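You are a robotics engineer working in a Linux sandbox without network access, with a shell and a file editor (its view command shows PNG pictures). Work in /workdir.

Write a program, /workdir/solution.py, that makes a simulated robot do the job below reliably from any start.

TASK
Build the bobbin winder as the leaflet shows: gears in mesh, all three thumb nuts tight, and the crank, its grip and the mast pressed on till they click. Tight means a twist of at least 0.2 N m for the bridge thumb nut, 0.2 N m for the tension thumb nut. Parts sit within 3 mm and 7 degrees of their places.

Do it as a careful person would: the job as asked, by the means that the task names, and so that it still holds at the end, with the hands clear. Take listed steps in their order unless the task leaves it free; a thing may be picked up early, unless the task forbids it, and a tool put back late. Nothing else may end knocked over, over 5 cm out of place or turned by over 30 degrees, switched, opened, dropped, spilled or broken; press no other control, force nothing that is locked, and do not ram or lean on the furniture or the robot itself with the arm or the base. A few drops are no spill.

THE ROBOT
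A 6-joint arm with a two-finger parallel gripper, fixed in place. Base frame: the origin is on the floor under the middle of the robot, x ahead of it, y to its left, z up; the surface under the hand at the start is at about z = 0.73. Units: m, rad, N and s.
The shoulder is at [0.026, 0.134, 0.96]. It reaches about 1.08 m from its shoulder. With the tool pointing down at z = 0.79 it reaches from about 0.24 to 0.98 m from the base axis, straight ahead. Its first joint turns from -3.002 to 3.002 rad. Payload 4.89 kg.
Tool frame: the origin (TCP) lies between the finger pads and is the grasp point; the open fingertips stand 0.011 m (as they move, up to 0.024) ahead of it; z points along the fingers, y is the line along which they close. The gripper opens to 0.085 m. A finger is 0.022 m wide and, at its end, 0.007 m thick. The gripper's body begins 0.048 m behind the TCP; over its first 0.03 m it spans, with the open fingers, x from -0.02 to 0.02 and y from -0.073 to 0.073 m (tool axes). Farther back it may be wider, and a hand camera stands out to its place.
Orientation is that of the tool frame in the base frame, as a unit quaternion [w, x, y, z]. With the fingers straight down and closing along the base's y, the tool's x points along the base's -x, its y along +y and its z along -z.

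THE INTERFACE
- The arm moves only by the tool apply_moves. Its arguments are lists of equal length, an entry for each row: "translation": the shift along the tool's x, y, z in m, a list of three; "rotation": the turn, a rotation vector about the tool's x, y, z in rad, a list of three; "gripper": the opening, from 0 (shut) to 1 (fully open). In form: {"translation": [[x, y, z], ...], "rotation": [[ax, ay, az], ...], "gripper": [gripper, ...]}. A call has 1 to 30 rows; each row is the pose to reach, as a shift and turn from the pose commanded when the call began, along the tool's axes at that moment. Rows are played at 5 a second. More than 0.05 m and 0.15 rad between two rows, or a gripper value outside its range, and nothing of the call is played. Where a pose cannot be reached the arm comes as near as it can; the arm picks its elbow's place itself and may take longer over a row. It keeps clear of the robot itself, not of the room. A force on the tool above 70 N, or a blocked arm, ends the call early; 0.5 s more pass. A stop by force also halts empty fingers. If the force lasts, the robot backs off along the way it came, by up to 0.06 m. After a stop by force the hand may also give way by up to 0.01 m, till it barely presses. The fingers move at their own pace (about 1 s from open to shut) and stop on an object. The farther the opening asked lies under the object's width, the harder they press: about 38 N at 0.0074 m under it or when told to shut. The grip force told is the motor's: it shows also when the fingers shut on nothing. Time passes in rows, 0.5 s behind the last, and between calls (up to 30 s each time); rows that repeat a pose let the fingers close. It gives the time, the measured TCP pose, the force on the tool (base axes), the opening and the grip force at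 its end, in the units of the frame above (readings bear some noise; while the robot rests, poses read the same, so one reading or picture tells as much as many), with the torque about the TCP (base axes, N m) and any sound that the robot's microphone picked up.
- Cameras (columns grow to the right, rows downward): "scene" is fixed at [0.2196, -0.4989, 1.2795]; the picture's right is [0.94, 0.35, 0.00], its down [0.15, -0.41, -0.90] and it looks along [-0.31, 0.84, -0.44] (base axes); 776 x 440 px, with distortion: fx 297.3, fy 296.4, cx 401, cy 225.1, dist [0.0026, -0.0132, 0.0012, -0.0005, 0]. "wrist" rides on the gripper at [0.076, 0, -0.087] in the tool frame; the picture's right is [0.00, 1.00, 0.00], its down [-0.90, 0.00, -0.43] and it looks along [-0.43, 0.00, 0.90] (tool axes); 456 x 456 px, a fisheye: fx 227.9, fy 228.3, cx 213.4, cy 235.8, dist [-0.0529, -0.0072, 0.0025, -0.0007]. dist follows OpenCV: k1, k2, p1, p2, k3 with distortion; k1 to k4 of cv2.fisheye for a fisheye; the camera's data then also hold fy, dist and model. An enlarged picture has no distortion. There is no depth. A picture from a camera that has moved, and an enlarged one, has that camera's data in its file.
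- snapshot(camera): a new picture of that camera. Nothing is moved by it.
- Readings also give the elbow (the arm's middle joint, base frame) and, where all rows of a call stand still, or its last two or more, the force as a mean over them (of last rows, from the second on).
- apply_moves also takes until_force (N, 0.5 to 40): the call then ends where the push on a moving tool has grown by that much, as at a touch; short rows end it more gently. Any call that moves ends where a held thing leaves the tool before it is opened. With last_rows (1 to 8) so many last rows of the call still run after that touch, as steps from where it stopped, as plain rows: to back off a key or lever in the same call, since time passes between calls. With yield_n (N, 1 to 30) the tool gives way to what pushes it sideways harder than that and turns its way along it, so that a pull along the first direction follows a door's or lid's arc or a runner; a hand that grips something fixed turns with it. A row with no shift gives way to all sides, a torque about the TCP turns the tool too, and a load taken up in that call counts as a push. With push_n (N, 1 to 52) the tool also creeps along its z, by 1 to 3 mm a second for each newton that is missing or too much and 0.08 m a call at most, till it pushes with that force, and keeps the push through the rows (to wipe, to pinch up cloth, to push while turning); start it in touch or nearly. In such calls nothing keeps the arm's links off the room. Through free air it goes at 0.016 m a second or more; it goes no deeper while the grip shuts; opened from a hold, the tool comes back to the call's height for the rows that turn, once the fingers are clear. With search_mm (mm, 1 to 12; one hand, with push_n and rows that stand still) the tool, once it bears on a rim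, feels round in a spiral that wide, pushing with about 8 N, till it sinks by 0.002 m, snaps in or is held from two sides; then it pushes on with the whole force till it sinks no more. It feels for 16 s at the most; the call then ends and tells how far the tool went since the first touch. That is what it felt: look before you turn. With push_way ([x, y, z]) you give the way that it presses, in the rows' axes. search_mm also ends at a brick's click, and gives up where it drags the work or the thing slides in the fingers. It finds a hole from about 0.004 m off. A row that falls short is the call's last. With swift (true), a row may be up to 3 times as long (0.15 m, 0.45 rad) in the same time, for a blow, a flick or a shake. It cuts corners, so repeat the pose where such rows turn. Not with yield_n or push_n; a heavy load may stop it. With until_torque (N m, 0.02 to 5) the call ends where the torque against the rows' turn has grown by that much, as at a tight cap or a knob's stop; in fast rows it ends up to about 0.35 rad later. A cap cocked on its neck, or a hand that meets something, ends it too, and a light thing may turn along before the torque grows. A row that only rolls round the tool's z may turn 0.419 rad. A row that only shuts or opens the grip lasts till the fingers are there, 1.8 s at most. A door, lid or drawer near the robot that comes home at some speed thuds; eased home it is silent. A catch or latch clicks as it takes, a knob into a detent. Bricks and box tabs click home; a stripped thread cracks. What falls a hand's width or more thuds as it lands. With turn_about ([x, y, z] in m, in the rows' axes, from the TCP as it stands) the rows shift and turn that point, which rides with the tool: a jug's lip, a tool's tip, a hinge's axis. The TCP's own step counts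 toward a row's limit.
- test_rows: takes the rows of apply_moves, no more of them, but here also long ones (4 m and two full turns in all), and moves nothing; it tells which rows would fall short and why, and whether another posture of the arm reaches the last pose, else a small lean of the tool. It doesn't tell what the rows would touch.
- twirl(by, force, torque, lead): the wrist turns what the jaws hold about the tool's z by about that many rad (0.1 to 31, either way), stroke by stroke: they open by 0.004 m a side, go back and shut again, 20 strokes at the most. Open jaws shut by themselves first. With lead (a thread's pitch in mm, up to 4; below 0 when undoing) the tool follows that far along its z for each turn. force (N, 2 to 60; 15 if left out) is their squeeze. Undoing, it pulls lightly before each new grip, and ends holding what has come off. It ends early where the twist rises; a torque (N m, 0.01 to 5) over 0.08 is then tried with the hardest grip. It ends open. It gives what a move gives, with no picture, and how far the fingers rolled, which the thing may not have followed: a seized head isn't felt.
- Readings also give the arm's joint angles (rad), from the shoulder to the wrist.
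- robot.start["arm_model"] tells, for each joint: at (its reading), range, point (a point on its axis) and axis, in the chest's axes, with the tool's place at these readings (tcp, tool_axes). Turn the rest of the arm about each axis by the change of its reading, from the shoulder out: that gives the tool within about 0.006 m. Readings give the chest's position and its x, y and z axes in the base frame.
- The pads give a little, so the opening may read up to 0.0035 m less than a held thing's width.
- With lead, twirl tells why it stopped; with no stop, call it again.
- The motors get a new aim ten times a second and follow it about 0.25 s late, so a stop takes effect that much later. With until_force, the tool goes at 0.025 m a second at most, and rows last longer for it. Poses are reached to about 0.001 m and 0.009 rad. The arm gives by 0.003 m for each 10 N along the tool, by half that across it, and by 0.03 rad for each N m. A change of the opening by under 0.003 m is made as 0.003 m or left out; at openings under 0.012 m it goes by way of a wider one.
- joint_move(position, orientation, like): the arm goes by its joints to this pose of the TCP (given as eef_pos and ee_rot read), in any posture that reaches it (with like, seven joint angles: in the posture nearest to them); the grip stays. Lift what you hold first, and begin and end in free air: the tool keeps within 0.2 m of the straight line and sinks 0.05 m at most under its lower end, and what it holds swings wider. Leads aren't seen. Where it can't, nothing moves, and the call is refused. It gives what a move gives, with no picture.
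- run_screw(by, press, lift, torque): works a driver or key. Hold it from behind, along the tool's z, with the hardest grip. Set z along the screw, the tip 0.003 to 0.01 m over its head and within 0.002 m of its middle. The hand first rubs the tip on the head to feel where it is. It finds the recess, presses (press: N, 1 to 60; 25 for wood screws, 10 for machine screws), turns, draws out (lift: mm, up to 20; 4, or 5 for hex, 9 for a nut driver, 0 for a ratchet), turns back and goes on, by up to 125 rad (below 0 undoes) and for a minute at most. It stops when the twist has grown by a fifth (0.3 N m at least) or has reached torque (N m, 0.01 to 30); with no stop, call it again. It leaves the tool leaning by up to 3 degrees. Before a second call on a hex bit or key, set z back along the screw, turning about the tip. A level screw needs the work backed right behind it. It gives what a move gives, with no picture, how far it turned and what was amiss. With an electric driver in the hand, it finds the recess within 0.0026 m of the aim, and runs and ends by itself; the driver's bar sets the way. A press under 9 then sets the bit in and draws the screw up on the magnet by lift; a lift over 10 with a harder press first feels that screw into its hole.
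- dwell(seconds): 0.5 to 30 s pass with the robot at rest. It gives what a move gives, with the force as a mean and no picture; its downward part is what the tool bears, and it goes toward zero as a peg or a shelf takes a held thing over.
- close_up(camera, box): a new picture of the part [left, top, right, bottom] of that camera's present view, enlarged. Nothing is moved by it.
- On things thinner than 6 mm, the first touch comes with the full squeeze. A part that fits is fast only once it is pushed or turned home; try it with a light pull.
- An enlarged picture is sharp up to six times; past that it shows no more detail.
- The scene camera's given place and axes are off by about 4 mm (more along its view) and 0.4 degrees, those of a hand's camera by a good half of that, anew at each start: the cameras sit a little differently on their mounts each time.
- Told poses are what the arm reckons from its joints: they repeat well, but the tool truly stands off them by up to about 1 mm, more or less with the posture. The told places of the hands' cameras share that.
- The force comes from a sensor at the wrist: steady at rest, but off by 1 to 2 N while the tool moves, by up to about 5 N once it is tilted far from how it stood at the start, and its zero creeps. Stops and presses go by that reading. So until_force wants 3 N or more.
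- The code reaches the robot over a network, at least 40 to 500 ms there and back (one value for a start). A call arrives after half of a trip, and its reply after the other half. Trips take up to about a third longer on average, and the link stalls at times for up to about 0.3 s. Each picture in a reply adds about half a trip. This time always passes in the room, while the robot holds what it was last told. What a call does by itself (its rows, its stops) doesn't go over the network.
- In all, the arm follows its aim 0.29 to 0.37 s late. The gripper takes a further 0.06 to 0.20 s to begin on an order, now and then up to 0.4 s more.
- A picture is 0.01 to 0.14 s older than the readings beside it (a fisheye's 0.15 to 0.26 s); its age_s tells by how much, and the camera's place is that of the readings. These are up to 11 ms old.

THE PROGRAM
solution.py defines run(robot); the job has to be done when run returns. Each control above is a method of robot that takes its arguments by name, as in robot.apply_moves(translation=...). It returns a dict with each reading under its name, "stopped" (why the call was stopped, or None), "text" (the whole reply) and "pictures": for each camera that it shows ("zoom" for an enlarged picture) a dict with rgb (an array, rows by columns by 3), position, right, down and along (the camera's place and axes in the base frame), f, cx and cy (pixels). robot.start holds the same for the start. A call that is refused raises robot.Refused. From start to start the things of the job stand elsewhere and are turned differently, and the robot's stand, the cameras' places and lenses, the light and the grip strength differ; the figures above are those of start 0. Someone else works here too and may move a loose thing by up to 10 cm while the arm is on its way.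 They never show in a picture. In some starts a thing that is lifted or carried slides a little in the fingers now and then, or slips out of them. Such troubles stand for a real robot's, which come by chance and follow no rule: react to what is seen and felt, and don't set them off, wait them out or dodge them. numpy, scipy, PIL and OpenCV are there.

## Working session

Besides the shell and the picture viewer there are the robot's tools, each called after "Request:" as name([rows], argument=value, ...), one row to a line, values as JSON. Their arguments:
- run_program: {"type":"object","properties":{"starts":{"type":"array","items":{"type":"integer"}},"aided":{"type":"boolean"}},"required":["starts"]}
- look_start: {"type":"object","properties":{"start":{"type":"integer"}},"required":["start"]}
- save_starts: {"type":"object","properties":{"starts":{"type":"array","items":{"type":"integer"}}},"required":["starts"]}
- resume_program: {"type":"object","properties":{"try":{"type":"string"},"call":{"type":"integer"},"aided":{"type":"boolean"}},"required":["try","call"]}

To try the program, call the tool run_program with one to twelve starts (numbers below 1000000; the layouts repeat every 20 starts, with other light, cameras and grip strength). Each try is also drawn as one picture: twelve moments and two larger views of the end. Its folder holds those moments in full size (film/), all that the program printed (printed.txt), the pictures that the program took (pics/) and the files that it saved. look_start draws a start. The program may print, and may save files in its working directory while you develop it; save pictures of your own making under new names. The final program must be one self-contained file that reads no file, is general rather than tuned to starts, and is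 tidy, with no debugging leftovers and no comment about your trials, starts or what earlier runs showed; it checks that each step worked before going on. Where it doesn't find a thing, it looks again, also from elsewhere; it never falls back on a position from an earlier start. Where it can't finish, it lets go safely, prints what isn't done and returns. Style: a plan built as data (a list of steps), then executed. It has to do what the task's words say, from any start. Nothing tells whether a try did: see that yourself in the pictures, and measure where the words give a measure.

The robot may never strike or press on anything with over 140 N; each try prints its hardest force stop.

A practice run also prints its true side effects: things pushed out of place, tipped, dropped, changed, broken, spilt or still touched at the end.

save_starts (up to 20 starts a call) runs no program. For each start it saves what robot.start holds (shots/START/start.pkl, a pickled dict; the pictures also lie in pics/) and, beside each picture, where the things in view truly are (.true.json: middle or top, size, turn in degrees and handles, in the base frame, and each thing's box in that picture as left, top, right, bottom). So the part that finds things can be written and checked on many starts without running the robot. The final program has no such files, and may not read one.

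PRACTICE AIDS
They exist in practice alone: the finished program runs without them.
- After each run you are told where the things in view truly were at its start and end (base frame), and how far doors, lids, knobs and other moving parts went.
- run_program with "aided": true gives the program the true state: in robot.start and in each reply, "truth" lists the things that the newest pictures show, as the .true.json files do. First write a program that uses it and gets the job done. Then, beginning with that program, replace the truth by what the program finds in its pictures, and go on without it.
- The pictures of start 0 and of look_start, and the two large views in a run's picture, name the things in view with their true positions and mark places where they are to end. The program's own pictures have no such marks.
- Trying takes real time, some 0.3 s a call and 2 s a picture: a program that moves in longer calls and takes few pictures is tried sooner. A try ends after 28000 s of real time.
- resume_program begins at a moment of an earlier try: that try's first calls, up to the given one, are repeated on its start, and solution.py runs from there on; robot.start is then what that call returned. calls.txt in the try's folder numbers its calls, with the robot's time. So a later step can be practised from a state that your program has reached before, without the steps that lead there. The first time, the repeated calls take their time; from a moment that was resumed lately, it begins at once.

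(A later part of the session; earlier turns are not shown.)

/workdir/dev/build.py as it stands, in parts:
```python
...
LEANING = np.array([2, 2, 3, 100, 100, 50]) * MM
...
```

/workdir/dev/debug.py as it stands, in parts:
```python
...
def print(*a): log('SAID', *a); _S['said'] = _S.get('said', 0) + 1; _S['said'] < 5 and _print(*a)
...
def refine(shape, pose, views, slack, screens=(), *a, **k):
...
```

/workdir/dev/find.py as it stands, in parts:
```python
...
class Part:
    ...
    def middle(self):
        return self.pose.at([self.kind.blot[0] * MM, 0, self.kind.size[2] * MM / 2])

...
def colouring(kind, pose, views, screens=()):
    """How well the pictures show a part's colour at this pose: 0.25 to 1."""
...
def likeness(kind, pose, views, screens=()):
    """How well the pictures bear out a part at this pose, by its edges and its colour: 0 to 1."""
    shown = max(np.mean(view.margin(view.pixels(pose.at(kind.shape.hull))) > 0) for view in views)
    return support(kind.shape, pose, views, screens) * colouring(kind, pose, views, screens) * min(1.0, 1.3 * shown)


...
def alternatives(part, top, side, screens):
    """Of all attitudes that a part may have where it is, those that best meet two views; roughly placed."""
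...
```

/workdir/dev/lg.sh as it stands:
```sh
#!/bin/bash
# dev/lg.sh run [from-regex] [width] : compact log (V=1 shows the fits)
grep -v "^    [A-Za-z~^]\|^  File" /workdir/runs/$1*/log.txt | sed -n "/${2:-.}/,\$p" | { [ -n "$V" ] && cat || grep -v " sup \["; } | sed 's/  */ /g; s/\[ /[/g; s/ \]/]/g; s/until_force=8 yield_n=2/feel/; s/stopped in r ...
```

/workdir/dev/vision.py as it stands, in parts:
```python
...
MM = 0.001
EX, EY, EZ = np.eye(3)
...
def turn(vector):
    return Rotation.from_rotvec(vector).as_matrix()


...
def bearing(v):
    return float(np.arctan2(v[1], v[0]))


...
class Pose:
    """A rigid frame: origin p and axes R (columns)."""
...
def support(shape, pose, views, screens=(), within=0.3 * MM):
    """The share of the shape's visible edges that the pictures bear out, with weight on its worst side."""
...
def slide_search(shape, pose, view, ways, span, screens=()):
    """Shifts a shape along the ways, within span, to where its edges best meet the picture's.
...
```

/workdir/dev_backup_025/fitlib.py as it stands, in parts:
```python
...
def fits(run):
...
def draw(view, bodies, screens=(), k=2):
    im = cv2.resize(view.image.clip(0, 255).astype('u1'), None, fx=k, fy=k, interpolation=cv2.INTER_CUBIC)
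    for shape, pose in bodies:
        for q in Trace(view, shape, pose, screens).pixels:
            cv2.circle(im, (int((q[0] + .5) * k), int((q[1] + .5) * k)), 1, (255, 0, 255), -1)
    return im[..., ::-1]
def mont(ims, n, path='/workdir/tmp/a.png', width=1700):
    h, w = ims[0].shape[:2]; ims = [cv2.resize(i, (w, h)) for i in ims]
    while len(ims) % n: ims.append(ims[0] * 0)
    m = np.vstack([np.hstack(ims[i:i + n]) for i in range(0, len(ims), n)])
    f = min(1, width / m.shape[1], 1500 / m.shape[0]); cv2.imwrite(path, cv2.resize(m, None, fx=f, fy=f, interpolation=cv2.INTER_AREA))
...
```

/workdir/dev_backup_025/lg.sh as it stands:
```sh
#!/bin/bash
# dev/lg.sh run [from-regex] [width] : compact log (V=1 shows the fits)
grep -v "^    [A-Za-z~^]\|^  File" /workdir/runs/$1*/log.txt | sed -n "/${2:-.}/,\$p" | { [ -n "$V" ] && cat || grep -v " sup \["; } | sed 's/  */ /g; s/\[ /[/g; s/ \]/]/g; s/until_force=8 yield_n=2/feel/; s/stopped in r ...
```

```bash
cd /workdir && cat > tmp/t5.py <<'E'
exec(open('/workdir/dev/fitlib.py').read())
ims = []
for arg in sys.argv[1:]:
    run, fn = arg.split(':'); d = next(d for d in fits(run) if d['fn'] == fn)
    kind = globals()[d['name']]; part = Part(kind, d['start']); top, side = d['views']
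    out = []
    starts = alternatives(part, top, side, d['screens'])
    if kind.headstand:
        q = Pose((*part.middle[:2], 0.730 + kind.size[2] * MM), turn(EX * np.pi)); starts.append(slide_search(kind.shape, q, top, (EX, EY), .005)[1])
    for st in starts:
        p = refine(kind.shape, st, d['views'], LEANING, d['screens'], reaches=(3, 1.5, .8, .5))
        out.append((likeness(kind, p, d['views'], d['screens']), p)); print(fn, round(np.degrees(st.tilt)), round(np.degrees(p.tilt)), round(np.degrees(bearing(p.axis))), p.p / MM, round(out[-1][0], 2), [round(support(kind.shape, p, [v], d['screens']), 2) for v in d['views']], round(colouring(kind, p, d['views'], d['screens']), 2))
    p = max(out, key=lambda o: o[0])[1]
    ims += [draw(v, [(kind.shape, p)], d['screens']) for v in d['views']]
mont(ims, 4)
E
V=1 dev/lg.sh 026_start9 "DROPPED" 120 | sed -n '1,/TAKEN/p' | grep "locate\|measured\|grasp"; python3 tmp/t5.py 026_start8:o013 026_start8:o048
```

```text
 locate o012 d [0.48 -0.46 -0.] rot [0. -0. 0.23] sup [0.45] z 730.0
 grasp [528.76 564.66 730.] yaw 1.6 tilt 0.2 sc 4.54 cost 1.65 gap 36 pitch 0 roll 0.09 [-5. 0. 29.47]
 measured False [528.74 564.72 730.] yaw 1.6 tilt 0.0 sc 0.36
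 locate o029 d [0.42 0.68 -0.] rot [-0. -0. -0.] sup [0.44] z 730.0
 grasp [528.65 564.48 730.] yaw 1.6 tilt 0.0 sc 0.36 cost 1.59 gap 36 pitch 0 roll 0.09 [-5. -0. 29.47]
 measured False [528.4 564.69 730.] yaw 1.6 tilt 0.0 sc 0.35
 locate o055 d [-0.16 -0.01 -0.] rot [-0. -0. 0.] sup [0.52] z 737.0
 grasp [601.48 99.41 737.] yaw -3.1 tilt 0.1 sc 0.31 cost 0.90 gap 36 pitch 0 roll 0.85 [0. 0. 29.47]
 measured True [601.67 99.68 737.] yaw -3.1 tilt 0.0 sc 0.53
o013 0 2 18 [428.49 422.61 725.19] 0.42 [0.47, 0.36] 1.0
o013 180 179 158 [428.87 422.83 742.71] 0.31 [0.36, 0.34] 0.9
o013 25 5 -92 [428.81 423.53 724.8 ] 0.4 [0.5, 0.31] 1.0
o013 17 2 8 [428.33 422.62 725.23] 0.41 [0.46, 0.36] 1.0
o013 22 5 -87 [428.74 423.68 724.74] 0.38 [0.45, 0.31] 1.0
o013 180 180 153 [428.87 422.81 742.67] 0.31 [0.36, 0.34] 0.9
o048 0 1 38 [428.62 422.52 725.25] 0.42 [0.52, 0.34] 0.99
o048 180 180 89 [428.94 422.77 742.62] 0.32 [0.38, 0.33] 0.9
o048 19 4 -133 [429.39 423.38 724.77] 0.41 [0.52, 0.3] 1.0
o048 19 2 16 [428.41 422.52 725.37] 0.42 [0.5, 0.34] 1.0
o048 33 36 -124 [431.52 427.11 726.61] 0.21 [0.25, 0.17] 1.0
o048 180 179 -40 [428.9  422.72 742.75] 0.32 [0.37, 0.33] 0.91
```

```bash
cd /workdir && ls && wc -l dev/*.py && cat dev/build.sh && cat dev/lg.sh && cat dev/fitlib.py
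```

```text
dev
dev_backup_025
pics
runs
shots
solution.py
start0
tmp
   216 dev/arm.py
   179 dev/bench.py
   752 dev/build.py
   104 dev/debug.py
    35 dev/drops.py
    21 dev/dry.py
     5 dev/ed.py
    31 dev/exp1.py
    22 dev/explib.py
   166 dev/find.py
    92 dev/fitlib.py
    48 dev/juggle.py
    32 dev/measure.py
    25 dev/mock.py
     6 dev/mont.py
   142 dev/parts.py
    25 dev/stitch.py
   491 dev/vision.py
    19 dev/x1.py
  2411 total
#!/bin/bash
# dev/build.sh [extra files] -> solution.py
cd /workdir/dev; cat vision.py parts.py find.py bench.py arm.py build.py "$@" > ../solution.py; python3 -m pyflakes ../solution.py 2>/dev/null | grep -v "imported but\|redefinition"; python3 -c "import runpy; runpy.run_path('/workdir/solution.py')"
#!/bin/bash
# dev/lg.sh run [from-regex] [width] : compact log (V=1 shows the fits)
grep -v "^    [A-Za-z~^]\|^  File" /workdir/runs/$1*/log.txt | sed -n "/${2:-.}/,\$p" | { [ -n "$V" ] && cat || grep -v " sup \["; } | sed 's/  */ /g; s/\[ /[/g; s/ \]/]/g; s/until_force=8 yield_n=2/feel/; s/stopped in row [0-9]*: //; s/|stopped: the twist.*//; s/the twist at the wrist rose to the torque asked for/TWIST/; s/by=31 force=15 torque=0.3 lead=1.0//' | cut -c1-${3:-210}
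"""offline access to fits.pkl"""
import runpy, pickle, glob, numpy as np, cv2, sys, subprocess
src = ''.join(open(f'/workdir/dev/{n}.py').read() for n in 'vision parts find bench arm build'.split())
exec(compile(src, 'sol', 'exec'), globals())
np.set_printoptions(precision=2, suppress=True, linewidth=200)
def mkview(im, lens, p, R):
    v = View.__new__(View); v.image = im.astype(np.float32); v.lens = lens; v.pose = Pose(p, R); v.size = np.array(im.shape[1::-1]); return v
def mkshape(n):
    if isinstance(n, str):
        g = globals()[n]; return getattr(g, 'shape', g)
    return Shape(blocks=n)
def fits(run):
    out = []
    with open(glob.glob(f'/workdir/runs/{run}*/fits.pkl')[0], 'rb') as f:
        while True:
            try: d = pickle.load(f)
            except EOFError: return out
            d['views'] = [mkview(*v) for v in d['views']]
            d['name'] = d['shape']; d['shape'] = mkshape(d['shape'])
            d['screens'] = [(mkshape(n), Pose(p, R)) for n, p, R in d['screens']]
            d['start'], d['out'] = Pose(*d['start']), Pose(*d['out'])
            out.append(d)
def draw(view, bodies, screens=(), k=2):
    im = cv2.resize(view.image.clip(0, 255).astype('u1'), None, fx=k, fy=k, interpolation=cv2.INTER_CUBIC)
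    for shape, pose in bodies:
        for q in Trace(view, shape, pose, screens).pixels:
            cv2.circle(im, (int((q[0] + .5) * k), int((q[1] + .5) * k)), 1, (255, 0, 255), -1)
    return im[..., ::-1]
def mont(ims, n, path='/workdir/tmp/a.png', width=1700):
    h, w = ims[0].shape[:2]; ims = [cv2.resize(i, (w, h)) for i in ims]
    while len(ims) % n: ims.append(ims[0] * 0)
    m = np.vstack([np.hstack(ims[i:i + n]) for i in range(0, len(ims), n)])
    f = min(1, width / m.shape[1], 1500 / m.shape[0]); cv2.imwrite(path, cv2.resize(m, None, fx=f, fy=f, interpolation=cv2.INTER_AREA))
def tune(make, params, cases, slack=(2,2,0.01,0.01,0.01,50), span=1.2, rounds=2, only=None):
    """cases: [pose, views, screens]; coordinate search on sharp support"""
    slack = np.array(slack) * MM
    def score(params, keep=False):
        shape = make(**params); tot = []
        for c in cases:
            p = refine(shape, c[0], c[1], slack, c[2], reaches=(1.0, 0.5) if keep else (0.5,))
            if keep: c[0] = p
            tot.append(support(shape, p, c[1], c[2], within=0.15 * MM))
        return tot
    print('start', np.array(score(params, True)))
    for r in range(rounds):
        for k in only or params:
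            ds = np.linspace(-span, span, 7) / (1 + 2 * r)
            ss = [np.mean(score({**params, k: params[k] + d})) for d in ds]
            params[k] = round(params[k] + ds[int(np.argmax(ss))], 2)
        print(params, np.array(score(params, True)))
    return params
import io, json
def state(run, n):
    u = pickle.Unpickler(open(glob.glob(f'/workdir/runs/{run}*/state_{n}.pkl')[0], 'rb'))
    u.persistent_load = lambda n: None if n == 'robot' else PLAN[n[1]] if isinstance(n, tuple) else globals()[n]
    b = u.load()
    for s, _ in b.bench.bodies(): s.__dict__.setdefault('rounding', 0)
    return b
def load(f):
    pic = json.load(open(f[:-3] + 'json')); pic['rgb'] = cv2.imread(f)[..., ::-1]; return pic
def pic(run, n): return load(glob.glob(f'/workdir/runs/{run}*/pics/{n:03d}_*.png')[0])
def bodyname(b, i):
    s, p = b.bench.bodies()[i]
    for n, v in globals().items():
        if n.isupper() and (v is s or getattr(v, 'shape', None) is s): return n
    return f'body{i}'
def replies(run):
    out = {}
    with open(glob.glob(f'/workdir/runs/{run}*/replies.pkl')[0], 'rb') as f:
        while True:
            try: n, name, k, r = pickle.load(f); out[n] = (name, k, r)
            except EOFError: return out
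def rpose(r):
    w, x, y, z = r['ee_rot']; return Pose(r['eef_pos'], Rotation.from_quat([x, y, z, w]).as_matrix())
def overview(run):
    f = [f for f in sorted(glob.glob(f'/workdir/runs/{run}*/pics/*wrist.png')) if '000_' not in f][0]; p = load(f); yaw = np.pi/4
    mk = lambda bal: TopView([View(p, told_pose(p), bal)], heading(yaw) * 0.636 + TRAY_Z * EZ, 0.7, 0.0025, yaw - np.pi / 2)
    return mk(white_balance(mk(np.ones(3))))
def scans(run, b):
    R = replies(run); out = []; n = 1
    while n + 8 in R:
        if all(R[n+i][0] == 'close_up' for i in range(9)):
            vs = [View(p, told_pose(p) @ b.arm.mount_error, b.arm.balance) for p in (pic(run, n+i) for i in range(9))]
            c = vs[4].pose; L = vs[4].lens; ray = c.R @ np.r_[(vs[4].size/2 - (L['cx'], L['cy'])) / L['f'], 1]; centre = c.p + ray * (PLATE_Z - c.p[2]) / ray[2]
            out.append((n, TopView(vs, centre, 0.24, 0.08/150, bearing(-(c @ CAMERA_MOUNT.inverse()).R[:, 0])))); n += 8
        n += 1
    return out
import functools
@functools.lru_cache(None)
def _zooms(run):
    R = replies(run); return dict(zip([n for n in R if R[n][0] == 'close_up'], sorted(glob.glob(f'/workdir/runs/{run}*/pics/*_zoom.png'), key=lambda f: int(f.split('/')[-1].split('_')[0]))))
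def pic(run, n): return load(_zooms(run)[n])
```

```bash
cd /workdir && cat dev/build.py
```

```text
# ----------------------------------------------------------------------------- the plan

@dataclass(frozen=True)
class Step:
    """One part and its place on a host: the base or an earlier step's part (mm, in the host's frame)."""
    name: str
    kind: Kind
    host: str
    place: tuple
    rise: float             # how far above its place the part begins to go over something
    finish: str = 'set'     # 'set', 'screw' or 'press'
    yaw: float = 0.0        # in the base's frame
    play: float = 0.0       # how far its place may move when the host turns


def on_post(name, kind, post, z, finish='set', yaw=0.0):
    x, y, height = POSTS[post][:3]
    return Step(name, kind, 'base', (x, y, z), height - z, finish, yaw)


PLAN = [
    on_post('spindle gear', SPINDLE_GEAR, 'spindle', 0.5),
    on_post('large gear', LARGE_GEAR, 'large', 0.5),
    on_post('middle gear', MIDDLE_GEAR, 'middle', 0.5, yaw=np.pi / 18),
    on_post('left spacer', SPACER, 'left stud', 0),
    on_post('right spacer', SPACER, 'right stud', 0),
    Step('bridge', BRIDGE, 'base', (39, 0, 14), 36),
    on_post('left thumb nut', BLACK_NUT, 'left stud', 20, 'screw'),
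    on_post('right thumb nut', BLACK_NUT, 'right stud', 20, 'screw'),
    Step('crank', CRANK, 'large gear', (0, 0, 40), 9, 'press'),
    Step('crank grip', GRIP, 'crank', (THROW, 0, 14), 13, 'press', play=4),
    on_post('felt', FELT, 'tension', 10),
    on_post('lower disc', DISC, 'tension', 14),
    on_post('upper disc', DISC, 'tension', 18.3),
    on_post('spring', SPRING, 'tension', 22.5),
    on_post('tension thumb nut', BRASS_NUT, 'tension', 37.5, 'screw'),
    on_post('cone holder', HOLDER, 'cone', 0),
    Step('thread cone', CONE, 'cone holder', (0, 0, 4), 28),
    Step('bobbin', BOBBIN, 'spindle gear', (0, 0, 21.5), 16),
    on_post('thread mast', MAST, 'mast', 0, 'press'),
]
SHORT = {'set': 1.8 * MM, 'screw': 8 * MM, 'press': 4 * MM}     # how far above its place a part may stop at first
SEATED = 2.4 * MM
THREAD_PITCH, TWIST, PRESS = 1.0, 0.3, 50                       # mm, N m, N
ATTEMPTS = 8


# ----------------------------------------------------------------------------- the builder

TRAVEL_ROOM = 0.014
APPROACH = 0.035
LEVEL = np.radians(5)
GRID = np.radians(15)
# how far a pose may be off when it is fitted to a picture: three shifts (m) and three turns (rad)
STANDING = np.array([2, 2, 0.02, 1, 1, 50]) * MM
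LEANING = np.array([2, 2, 3, 100, 100, 50]) * MM
GRIPPED = np.array([1, 1, 0.02, 2, 2, 50]) * MM
SLID = np.array([0.15, 1, 4, 5, 50, 50]) * MM
ON_POST = np.array([0.1, 0.1, 3, 5, 5, 50]) * MM


@dataclass
class Grasp:
    hold: Pose      # the part's pose in the tool's frame
    gap: float      # the opening with which the fingers come and go
    cost: float


def crowding(clearances):
    """A cost for coming close to things; infinite for touching one."""
    if clearances.min() < 0.3 * MM:
        return np.inf
    return float((np.exp(-clearances / (4 * MM)) + 2 * np.exp(-clearances / MM)).sum())


def approach(tool, length=APPROACH):
    return [tool.shifted(-tool.axis * back) for back in np.arange(0, length + MM, 0.005)]


def standoff(kind):
    """How far back from its grasp the fingertips are well clear of a part."""
    _, z, depth, _ = kind.hold
    return (kind.size[2] - z + depth) * MM + 0.018


def apart(a, b):
    """How far two poses differ (m), a turn counting by what it does to a point 0.1 m off."""
    return np.linalg.norm(a.p - b.p) + 0.1 * np.linalg.norm(turn_vector(a.R.T @ b.R))


def resting(kind, hold):
    """The most upright axes with which a part, held so, can be put on a flat top without the hand touching it."""
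    hand, tool = hand_balls(kind.hold[3] * MM + 0.01), hold.inverse()
    axes = turn(np.outer(np.linspace(0, 1, 25), turn_vector(swing(tool.axis, -EZ))))
    ups = axes[:, 2].T
    room = (tool.at(hand[:, :3]) @ ups - hand[:, 3:]).min(0) - (kind.shape.hull @ ups).min(0)
    return axes[np.argmax(room >= min(-2 * MM, room[-1]))]


def grasps(part, roll):
    """The ways to take hold of a part; leaning, shallow and off-centre ones cost more, as do those that leave it tilted."""
    kind, pose = part.kind, part.pose
    x, z, depth, width = np.array(kind.hold) * MM
    overlap = min(8 * MM, kind.size[2] * MM - z + depth)
    if kind.period > np.pi:
        level = pose.R.T @ turn(EZ * pose.yaw)
        frames = [turn(EZ * yaw) for yaw in (0, np.pi)]
        if pose.tilt > LEVEL:
            frames += [level @ frame for frame in frames]
    else:
        first = bearing(pose.R[2]) if pose.tilt > LEVEL else -pose.yaw
        frames = [turn(EZ * (first + i * GRID)) for i in range(24)]
    for pitch in np.radians(np.arange(-168, 169, 12)):
        ways = [(frame, pose.R @ frame @ hand_axes(0, pitch)) for frame in frames]
        ways = [(frame, world, np.arccos(min(1.0, -world[2, 2]))) for frame, world in ways if -world[2, 2] > np.cos(0.9)]
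        costs = [lean + 2 * abs(world[2, 1]) + 0.08 * abs(wrist_roll(Pose(part.middle, world)) - roll)
                 + (2 + 0.3 * abs(pitch)) * ((frame @ hand_axes(0, pitch))[2, 2] > -0.999) for frame, world, lean in ways]
        for shallow, offset in product(np.arange(0, depth + 3.4 * MM, 1.5 * MM), (0, -5 * MM, 5 * MM)) if ways else ():
            tool = Pose(R=hand_axes(0, pitch)) @ Pose((offset, 0, depth - tip_reach(width) - shallow))
            tilt = Pose(R=resting(kind, (Pose((x, 0, z)) @ tool).inverse())).tilt
            awkward = 8 * tilt + 5 * max(0, abs(pitch) - tilt - 1) + 2.4 * shallow / overlap + 120 * abs(offset)
            for ((frame, _, lean), cost), room in product(zip(ways, costs), (10 * MM, 5 * MM)):
                if shallow < depth + 0.6 * MM + 3 * MM * lean:
                    yield Grasp((Pose((x, 0, z), frame) @ tool).inverse(), width + room, cost + awkward + 0.4 * (room < 10 * MM))


def fingertips(tool, gap):
    return tool.at([(0, side * (gap / 2 + 4 * MM), tip_reach(gap)) for side in (-1, 1)])


def wiggle(tool, pivot, radius, sway):
    """Rows that shake the tool round its pose, sideways and about the upright through a point."""
    phases = np.linspace(0, 1, ROWS)
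    turned_tools = swivelled(tool, pivot, sway * np.sin(4 * np.pi * phases))
    return [turned_tool.shifted(radius * np.sin(np.pi * phase) ** 2 * heading(7.4 * np.pi * phase))
            for turned_tool, phase in zip(turned_tools, phases)]


class Builder:
    def __init__(self, robot):
        self.arm = Arm(robot)
        self.bench = None
        self.held = None        # the part in the fingers, with its pose in the tool's frame
        self.wanted = []
        self.last_seen = {}
        self.mishaps = np.zeros((0, 3))     # where the fingertips were when a grasp failed

    # ------------------------------------------------------------------------- getting about

    def clearances(self, tools, gap, without=None, held=None):
        hand = hand_balls(gap)
        if held:
            hull = held.pose.at(held.kind.shape.hull)
            hand = np.vstack([hand, np.c_[hull, np.zeros(len(hull))]])
        cloud = [np.c_[tool.at(hand[:, :3]), hand[:, 3]] for tool in tools]
        return self.bench.clearances(np.vstack(cloud + [Posture(t.p, t.axis).balls for t in tools]), without)

    def free_height(self, tool, z, gap):
        """The lowest height from z up at which the hand, with what it holds, has room to travel."""
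        while z < 1.08:
            over = Pose((*tool.p[:2], z), tool.R)
            lack = TRAVEL_ROOM - min(self.clearances([over], g, held=self.held).min() for g in {self.arm.gap, gap} - {None})
            if lack < 0:
                break
            z += lack + 0.003
        return z

    def travel(self, goal, gap=None):
        """Goes across to the goal, no higher than the things on the way call for."""
        start = self.arm.pose
        count = 3 + int(np.linalg.norm(goal.p - start.p) / 0.015 + abs(wrist_roll(goal) - wrist_roll(start)) / 0.15)
        way = between(start, goal, np.linspace(0, 1, count))
        low = min(start.p[2], goal.p[2])
        heights = np.array([self.free_height(tool, low, gap) for tool in way])
        heights[[0, -1]] = np.maximum(heights[[0, -1]], (start.p[2], goal.p[2]))
        heights = np.minimum(np.maximum.accumulate(heights), np.maximum.accumulate(heights[::-1])[::-1])
        steps = np.abs(np.subtract.outer(np.arange(count), np.arange(count)))
        heights = (heights - 0.012 * np.clip(steps - 2, 0, None)).max(1)
        way = [Pose((*tool.p[:2], z), tool.R) for tool, z in zip(way, heights)]
        self.arm.follow(straight(start, way[0]), way, straight(way[-1], goal), gap=gap)

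    def stand_over(self, point, height, yaw):
        """Brings the camera as nearly over a point, and the hand as near to this yaw, as it can."""
        gap = self.arm.gap_order if self.held else FULL_GAP
        inward = unit((SHOULDER - point) * (1, 1, 0))
        options = [(pull * 30 + rise * 10 + abs(off), pull, rise, off) for pull in np.arange(0, 0.3, 0.03)
                   for rise in np.arange(0, 0.2, 0.03) for off in np.arange(-5, 7) * np.pi / 6]
        for _, pull, rise, off in sorted(options):
            axes = hand_axes(yaw + off)
            tool = Pose(point + pull * inward + (height + rise) * EZ - axes @ CAMERA_MOUNT.p, axes)
            if reachable(tool) and self.clearances([tool], gap, held=self.held).min() > TRAVEL_ROOM:
                return self.travel(tool, gap)
        raise Trouble('there is no place to look from')

    def stand_beside(self, part):
        """Brings the camera to where it sees a part aslant, from another side than before."""
        yaw = bearing(-self.arm.pose.R[:, 0]) + 2.1
        self.stand_over(part.pose.p - 0.07 * heading(yaw), 0.13 + part.radius, yaw)

    def screens(self, without=None):
        tool = self.arm.pose
        return (self.bench.assembly(without) + [part.body for part in self.bench.loose if part is not without]
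                + [(finger_screen(self.arm.gap), tool)] + ([(self.held.kind.shape, tool @ self.held.pose)] if self.held else []))

    # ------------------------------------------------------------------------- taking stock

    def survey(self):
        arm = self.arm
        yaw = np.pi / 4
        high = Pose(heading(yaw) * 0.55 + 1.25 * EZ, hand_axes(yaw))
        arm.move(Pose((*arm.pose.p[:2], 1.1), arm.pose.R), high, gap=FULL_GAP)
        picture = arm.robot.snapshot(camera='wrist')['pictures']['wrist']

        def overview():
            view = View(picture, told_pose(picture), arm.balance)
            return TopView([view], heading(yaw) * 0.636 + TRAY_Z * EZ, 0.7, 0.0025, yaw - np.pi / 2)
        arm.balance = white_balance(overview())
        self.bench = Bench(overview())
        self.find_base()
        self.calibrate()
        tops = []
        for i, tray in enumerate(self.bench.trays):
            tops.append(self.scan(tray.pose.p + 0.03 * self.bench.frame.R[:, 0]))
            self.bench.trays[i] = Tray(tops[-1], patches(opened(BLUE.mask(tops[-1].image), 5))[0])
        self.bench.take_stock(tops, self.wanted)
        self.search(self.bench.frame.p, self.wanted)

    def search(self, near, kinds):
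        """Looks over the bench, from this point outwards, till it has found the parts of these kinds."""
        bench = self.bench
        stations = [bench.front.at((x, y, 0)) for x in (0.15, 0.36) for y in np.linspace(-1, 1, 4) * (bench.spread + 0.12)]
        for centre in [near] + sorted(stations, key=lambda centre: np.linalg.norm(centre - near)):
            if all(len(bench.stock(kind, FAIR)) >= self.wanted.count(kind) for kind in kinds):
                return
            top = self.scan(centre * (1, 1, 0) + TRAY_Z * EZ)
            bench.review(top)
            bench.take_stock([top], self.wanted)

    def scan(self, centre):
        self.stand_over(centre, 0.42, self.bench.frame.yaw)
        return self.arm.scan(centre * (1, 1, 0) + PLATE_Z * EZ, 0.24, 3)

    def find_base(self):
        """Finds the base from above; while its posts are bare, they tell which end is which."""
        arm, bench = self.arm, self.bench
        self.stand_over(bench.base.p, 0.36, bench.frame.yaw)
        plate = bench.find_plate(arm.scan(bench.base.p, 0.28, 1))
        yaw = bench.base.yaw + wrap(plate.yaw - bench.base.yaw, np.pi)
        view = arm.look(plate.p, 0.17)
        fits = []
        for end in (0,) if bench.mounted else (0, np.pi):
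            tries = [slide_search(BASE, upright(plate.p, yaw + end + off), view, (EX, EY), 0.025)
                     for off in np.radians(np.arange(-6, 6.1, 1))]
            pose = refine(BASE, max(tries, key=lambda t: t[0])[1], [view], np.array([0.005, 0.005, 0, 0, 0, 0.03]),
                          reaches=(4, 2, 1.5, 1))
            marks = slide_search(POST_SET, pose, view, (EX, EY), 0.004)
            fits.append((marks[0], pose))
        bench.base = max(fits, key=lambda fit: fit[0])[1]
        if bench.mounted:
            self.fit_base(view, 0.01)

    def check_base(self):
        """Finds the base anew, in case it has moved."""
        before = self.bench.base
        self.find_base()
        if apart(before, self.bench.base) < 0.002:
            self.bench.base = before

    def calibrate(self):
        bench, arm = self.bench, self.arm
        views, poses = [], []
        for roll, over, spots in ((0, -1, (-0.085, 0)), (1.3, 1, (0, 0.098)), (2.6, -1, (-0.085, 0)),
                                  (0, 1, (0, 0.098)), (-1.3, -1, (-0.085, 0)), (-2.6, 1, (0, 0.098))):
            tool = Posture(bench.base.at([0.06 * over, 0, 0.16]), -EZ).tool(roll)
            self.travel(tool.shifted(-0.03 * tool.R[:, 0]))
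            for x in spots:
                view = arm.look(bench.base.at([x, 0, 0.02]), 0.065)
                screens = [(finger_screen(arm.gap), arm.pose)]
                pose = slide_search(POST_SET, bench.base, view, (EX, EY), 0.007, screens)[1]
                pose = refine(POST_SET, pose, [view], np.array([0.003, 0.003, 0.003, 0, 0, 0.01]), screens)
                if support(POST_SET, pose, [view], screens) > 0.35:
                    views.append(view)
                    poses.append(pose)
        if len(views) < 5:
            raise Trouble('the posts of the base cannot be made out')
        arm.mount_error, bench.base = calibrate(POST_SET, poses, views, PLATE_Z)

    # ------------------------------------------------------------------------- picking up

    def placements(self, step, hold):
        """The tool's poses that put a part, held so, in its place."""
        seat = self.seat(step)
        period = step.kind.period or GRID
        turns = np.arange(round(2 * np.pi / period)) * period
        return [(angle, seat @ upright((0, 0, 0), angle) @ hold.inverse()) for angle in turns]

    def best_placement(self, step, grasp, roll):
        best = np.inf, 0
        for angle, tool in sorted(self.placements(step, grasp.hold), key=lambda p: abs(wrist_roll(p[1]) - roll)):
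            cost = 0.08 * abs(wrist_roll(tool) - roll)
< truncated lines 303-453 >
...                          key=lambda found: found[0])
        self.held = Part(kind, arm.pose.inverse() @ pose, score)

    def free_place(self, rest, gap):
        """A pose nearby, with room round it, in which the held part can be put down; rest: how, on a floor at 0."""
        arm, bench, held = self.arm, self.bench, self.held
        hull = rest.at(held.kind.shape.hull[::3]) * (1, 1, 0)
        plan = np.vstack([hull + 0.011 * ring * heading(a) for ring in (1, 2) for a in np.arange(6) * np.pi / 3])
        rim = cv2.convexHull(plan[:, :2].astype(np.float32))[::2, 0]
        cloud = np.vstack([plan + z * EZ for z in (0.004, 0.012)])
        square = Pose((0, 0, rest.at(held.kind.shape.hull)[:, 2].max() + tip_reach(gap)), STRAIGHT_DOWN)
        spots = [bench.front.at((x, y, 0)) for x in np.arange(0.06, 0.4, 0.02) for y in np.arange(-0.56, 0.57, 0.02)]
        for spot in sorted(spots, key=lambda spot: np.linalg.norm(spot - arm.pose.p) + 2 * max(0, np.hypot(*spot[:2]) - 0.75)):
            spot[2] = bench.floor(spot) or np.inf
            if spot[2] > TRAY_Z or bench.clearances(np.array([(*spot + 0.004 * EZ, 0)])).min() < 3.5 * MM:
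                continue
            options = []
            for yaw in np.arange(12) * np.pi / 6:
                place = upright(spot, bench.frame.yaw + yaw)
                tool = place @ rest @ held.pose.inverse()
                if (reachable(tool) and reachable(tool.shifted(0.1 * EZ)) and reachable((place @ square).shifted(0.1 * EZ))
                        and bench.clearances(np.c_[place.at(cloud), 0 * cloud[:, 0]]).min() > 3.5 * MM
                        and all(bench.floor(place.at((*corner, 0))) == spot[2] for corner in rim)):
                    room = self.clearances(approach(tool.shifted(4 * MM * EZ)) + [tool.shifted(0.03 * EZ)], gap)
                    cost = crowding(room) + crowding(self.clearances([(place @ square).shifted(0.006 * EZ)], gap))
                    options.append((cost + 0.1 * abs(wrist_roll(tool) - wrist_roll(arm.pose)), yaw, place @ rest))
            if options and min(options)[0] < 2:
                return min(options)[2]
        raise Trouble(f'there is no free spot for the {held.kind.name}')

    def set_down(self):
        """Puts the held part on a free spot nearby, as upright as the hand's hold allows."""
        arm, held = self.arm, self.held
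        kind, gap = held.kind, (held.kind.hold[3] + 10) * MM
        axes = resting(kind, held.pose)
        hull = kind.shape.hull @ axes.T
        pose = self.free_place(Pose(-np.r_[hull[:, :2].mean(0), hull[:, 2].min()], axes), gap)
        over = (pose @ held.pose.inverse()).shifted(0.02 * EZ)
        self.travel(over)
        arm.feel(over, -0.026 * EZ, 0.0015, 4)
        self.release(gap)
        self.bench.loose.append(Part(kind, pose, SURE))

    def release(self, gap, kind=None):
        kind = kind or self.held.kind
        self.arm.grip(gap)
        self.held = None
        self.arm.move(self.arm.pose.shifted(-self.arm.pose.axis * standoff(kind)))

    def fetch(self, step):
        """Takes a part for this step, upright and square in the fingers; None if there is none about."""
        bench, kind = self.bench, step.kind
        for _ in range(8):
            if len(bench.stock(kind)) < self.wanted.count(kind):
                self.search(self.last_seen.get(kind, bench.frame.p), [kind])
            if not bench.stock(kind):
                bench.refuted.clear()
                return None
            part = min(bench.stock(kind), key=lambda part: part.pose.tilt - part.score)
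            self.last_seen[kind] = part.middle
            grasp = self.close_in(part, step)
            if grasp is None:
                if part.doubts > 1:
                    bench.loose.remove(part)
                    bench.refuted.append(part)
                continue
            self.pick(part, grasp)
            if part.pose.tilt < LEVEL and grasp.hold.tilt > np.pi - LEVEL:
                return grasp
            self.set_down()
        raise Trouble(f'the {kind.name} cannot be taken up')

    # ------------------------------------------------------------------------- mounting

    def seat(self, step):
        bench = self.bench
        host = Pose() if step.host == 'base' else bench.mounted[step.host].pose
        yaw = wrap(host.yaw, np.pi / 2) if step.kind is CRANK else step.yaw
        return bench.base @ upright(host.at(np.array(step.place) * MM), yaw)

    def fit_base(self, view, sway):
        """Follows the base by its landmarks in a view, then more finely by its posts; tells whether it is lost."""
        bench, lost = self.bench, True
        for marks, span in ((bench.landmarks(), 0.004), (POST_SET, 0.0015)):
            screens = self.screens()[2:]
            pose = slide_search(marks, bench.base, view, (EX, EY), span, screens)[1]
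            pose = refine(marks, pose, [view], np.array([MM, MM, 0, 0, 0, sway]), screens)
            if support(marks, pose, [view], screens) > 0.35:
                bench.base, lost = pose, False
        return lost and len(Trace(view, bench.landmarks(), bench.base, screens).local) > 100

    def sight_base(self, near):
        """Follows the base by what shows round a point; seeks it anew if that is not where it was."""
        arm, bench = self.arm, self.bench
        if self.fit_base(arm.look(near + 0.02 * arm.pose.R[:, 0], 0.09), 0.001):
            here = bench.base.inverse() @ arm.pose
            self.check_base()
            self.travel(bench.base @ here)

    def sight_host(self, step):
        """Measures from above where the part that takes this step's part stands, and how it is turned."""
        arm, bench = self.arm, self.bench
        host = bench.mounted[step.host]
        self.stand_over(self.seat(step).p, 0.15, bearing(-arm.pose.R[:, 0]))
        self.sight_base(self.seat(step).p)
        kind, pose = host.kind, bench.base @ host.pose
        view = arm.look(Part(kind, pose).middle, host.radius + 0.01)
        screens = self.screens(host)
        turns = np.arange(-12, 13) * 0.035 if kind is CRANK else np.arange(4) * kind.outline_period / 4
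        pose = max((slide_search(kind.shape, pose @ upright((0, 0, 0), a), view, (EX, EY), 0.001, screens)
                    for a in turns), key=lambda found: found[0])[1]
        pose = refine(kind.shape, pose, [view], STANDING, screens)
        pose = bench.base.inverse() @ (pose if kind is CRANK else oriented(kind, pose, [view], screens))
        host.pose = upright((*pose.p[:2], host.pose.p[2]), pose.yaw)

    def insert(self, step, angle):
        """Slides the held part over its post; gives how far above its place it stopped."""
        arm = self.arm

        def home():
            return self.seat(step) @ upright((0, 0, 0), angle) @ self.held.pose.inverse()

        def left():
            return arm.pose.p[2] - home().p[2]
        hover = (step.rise + 8) * MM * EZ
        short, astride = SHORT[step.finish], (step.rise - 2.5) * MM
        for attempt in range(3):
            if attempt == 2:
                self.check_base()
            self.travel(home().shifted(hover))
            self.sight_base(self.seat(step).p)
            self.sight_held()
            arm.feel(home().shifted(hover), -hover - 3 * MM * EZ, 0.0015, 8, yield_n=2)
            if left() > astride:
                arm.push([arm.pose] * 5, 9, search_mm=4)
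            if left() < astride:
                break
        else:
            raise Trouble(f'the {step.name} does not go over its post')
        sway = min(step.kind.outline_period / 2, 0.2 if step.kind.period < np.pi else 1.2 / step.kind.size[0]) or 0.1
        for force, radius in ((5, 1.2 * MM), (8, 2 * MM), (20, 0.8 * MM), (35, 0)):
            if left() > short:
                arm.push(wiggle(arm.pose, self.seat(step).p, radius, sway), force)
        return left()

    def point_crank(self, step):
        """Turns the held crank, and the gears with it, till it points along the bridge."""
        seat, gear = self.seat(step), self.bench.mounted[step.host]
        off = wrap(seat.yaw - self.bench.base.yaw)
        if abs(off) > np.radians(2):
            self.arm.follow(swivelled(self.arm.pose, seat.p, np.linspace(0, -off, 12)))
            gear.pose = upright(gear.pose.p, gear.pose.yaw - off)

    def put_on(self, step, grasp):
        """Brings the held part to its place; gives the turn with which it went on."""
        arm = self.arm
        grasp.hold = self.held.pose
        cost, angle = self.best_placement(step, grasp, wrist_roll(arm.pose))
        if cost == np.inf:
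            raise Trouble(f'there is no room to mount the {step.name}')
        arm.sounds.clear()
        try:
            if self.insert(step, angle) < SHORT[step.finish] and step.kind is CRANK:
                self.point_crank(step)
        except Trouble:
            if arm.holds or np.linalg.norm((arm.pose.p - self.seat(step).p)[:2]) > 0.02:
                raise
        self.release(grasp.gap)
        return angle

    def place(self, step):
        """Puts a step's part on its post; one that is nowhere about may have fallen onto it, and is sought there."""
        bench = self.bench
        if step.host != 'base':
            self.sight_host(step)
        grasp = self.fetch(step)
        angle = self.put_on(step, grasp) if grasp else 0.0
        bench.mounted[step.name] = Part(step.kind, bench.base.inverse() @ self.seat(step) @ upright((0, 0, 0), angle))
        self.wanted.remove(step.kind)

    def sight_mounted(self, step):
        """The best fit of a mounted part along its post."""
        part = self.bench.mounted[step.name]
        kind, seat = part.kind, self.bench.base @ part.pose
        rise = step.rise * MM
        view = self.arm.look(Part(kind, seat).middle + rise / 2 * EZ, part.radius + 0.008 + rise / 3)
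        screens = self.screens(part)
        turns = np.arange(-2, 3) * min(kind.outline_period / 5, 0.04) if kind.period else [0]
        if step.play:
            seat = slide_search(kind.shape, seat, view, (EX, EY), step.play * MM, screens)[1]
        fits = []
        for middle, span, odds in ((0, SEATED, 1.0), (rise / 2 + SEATED, rise / 2, 0.8)):
            pose = max((slide_search(kind.shape, seat @ upright(middle * EZ, a), view, [EZ], span, screens) for a in turns),
                       key=lambda found: found[0])[1]
            pose = refine(kind.shape, pose, [view], ON_POST, screens)
            fits.append(Part(kind, pose, odds * likeness(kind, pose, [view], screens)))
        return max(fits, key=lambda fit: fit.score)

    def height(self, step):
        """Looks how far above its place a part sits on its post; one that is not well on it counts as loose again."""
        bench, part = self.bench, self.bench.mounted[step.name]
        seat = bench.base @ part.pose
        highest = SEATED if step.finish == 'set' else SHORT[step.finish] + 1.5 * MM
        for look in range(3):
            if look == 2:
                self.check_base()
            if look:
                self.stand_beside(Part(step.kind, seat))
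                self.sight_base(seat.p)
            seen = self.sight_mounted(step)
            height = seen.pose.p[2] - seat.p[2]
            if seen.score > LIKELY and -SEATED < height < highest:
                part.pose = upright(part.pose.p, seen.pose.yaw - bench.base.yaw)
                return height
        del bench.mounted[step.name]
        self.wanted.append(step.kind)
        self.last_seen[step.kind] = seat.p
        bench.loose += [seen] if seen.score > LIKELY else []
        raise Trouble(f'the {step.name} is not down in its place')

    def screw(self, step, height):
        """Runs a thumb nut down its stud till the twist rises."""
        arm, kind = self.arm, step.kind
        _, z, depth, width = np.array(kind.hold) * MM
        grasp = self.seat(step).p + (z - depth + tip_reach(width) + 1.5 * MM) * EZ
        for _ in range(6):
            arm.move(Posture(grasp + max(height, 0) * EZ, -EZ).tool(wrist_roll(arm.pose)), gap=width + 0.01)
            arm.take(arm.robot.twirl(by=31, force=15, torque=TWIST, lead=THREAD_PITCH))
            height -= arm.reply['fingers rolled'] / (2 * np.pi) * THREAD_PITCH * MM
            if arm.reply['stopped']:
                break
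        tight = 'twist' in (arm.reply['stopped'] or '')
        self.release(width + 0.01, kind)
        return tight

    def press(self, step, height):
        """Presses a part home with the tips of the shut fingers; tells whether it has clicked."""
        arm, kind = self.arm, step.kind
        if not arm.sounds:
            top = self.seat(step).p + (max(height, 0) + kind.crown * MM) * EZ
            over = Posture(top + (tip_reach(0) + 0.008) * EZ, -EZ).tool(wrist_roll(arm.pose))
            back = Pose((*arm.pose.p[:2], max(arm.pose.p[2], over.p[2])), arm.pose.R)
            arm.move(back, over, gap=0)
            arm.grip(0)
            if arm.feel(over, -0.014 * EZ, 0.0015, 4):
                arm.push([arm.pose] * 10, PRESS)
            arm.move(over, back)
            arm.grip(kind.hold[3] * MM + 0.02)
        return bool(arm.sounds)

    def mount(self, step):
        if step.name not in self.bench.mounted:
            self.place(step)
        height = self.height(step)
        if step.finish != 'set':
            if not getattr(self, step.finish)(step, height):
                raise Trouble(f'the {step.name} is not fast')
            if self.height(step) > SEATED:
                raise Trouble(f'the {step.name} is stuck above its place')

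    def recover(self):
        """Gets the hand up and empty."""
        arm = self.arm
        if self.held and not arm.holds:
            self.last_seen[self.held.kind] = arm.pose.p
            self.held = None
        arm.move(arm.pose.shifted(0.03 * EZ))
        if self.held:
            self.set_down()

    def persist(self, name, work):
        """Does a piece of work, anew after each trouble; tells whether it got done."""
        for attempt in range(ATTEMPTS):
            try:
                if attempt:
                    self.recover()
                work()
                return True
            except (Trouble, self.arm.robot.Refused) as trouble:
                print(f'{name}: {trouble}')
        return False

    def withdraw(self):
        self.recover()
        self.arm.move(self.arm.pose.shifted(0.06 * EZ))

    def execute(self, plan):
        """Takes the steps in their order; gives those that are left undone."""
        left = list(plan)
        self.wanted = [step.kind for step in plan]
        if self.persist('survey', self.survey):
            while left and self.persist(left[0].name, partial(self.mount, left[0])):
                left.pop(0)
        self.persist('withdrawal', self.withdraw)
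        return left


def run(robot):
    left = Builder(robot).execute(PLAN)
    print('Not done: ' + ', '.join(step.name for step in left) if left else 'The bobbin winder is built.')
```

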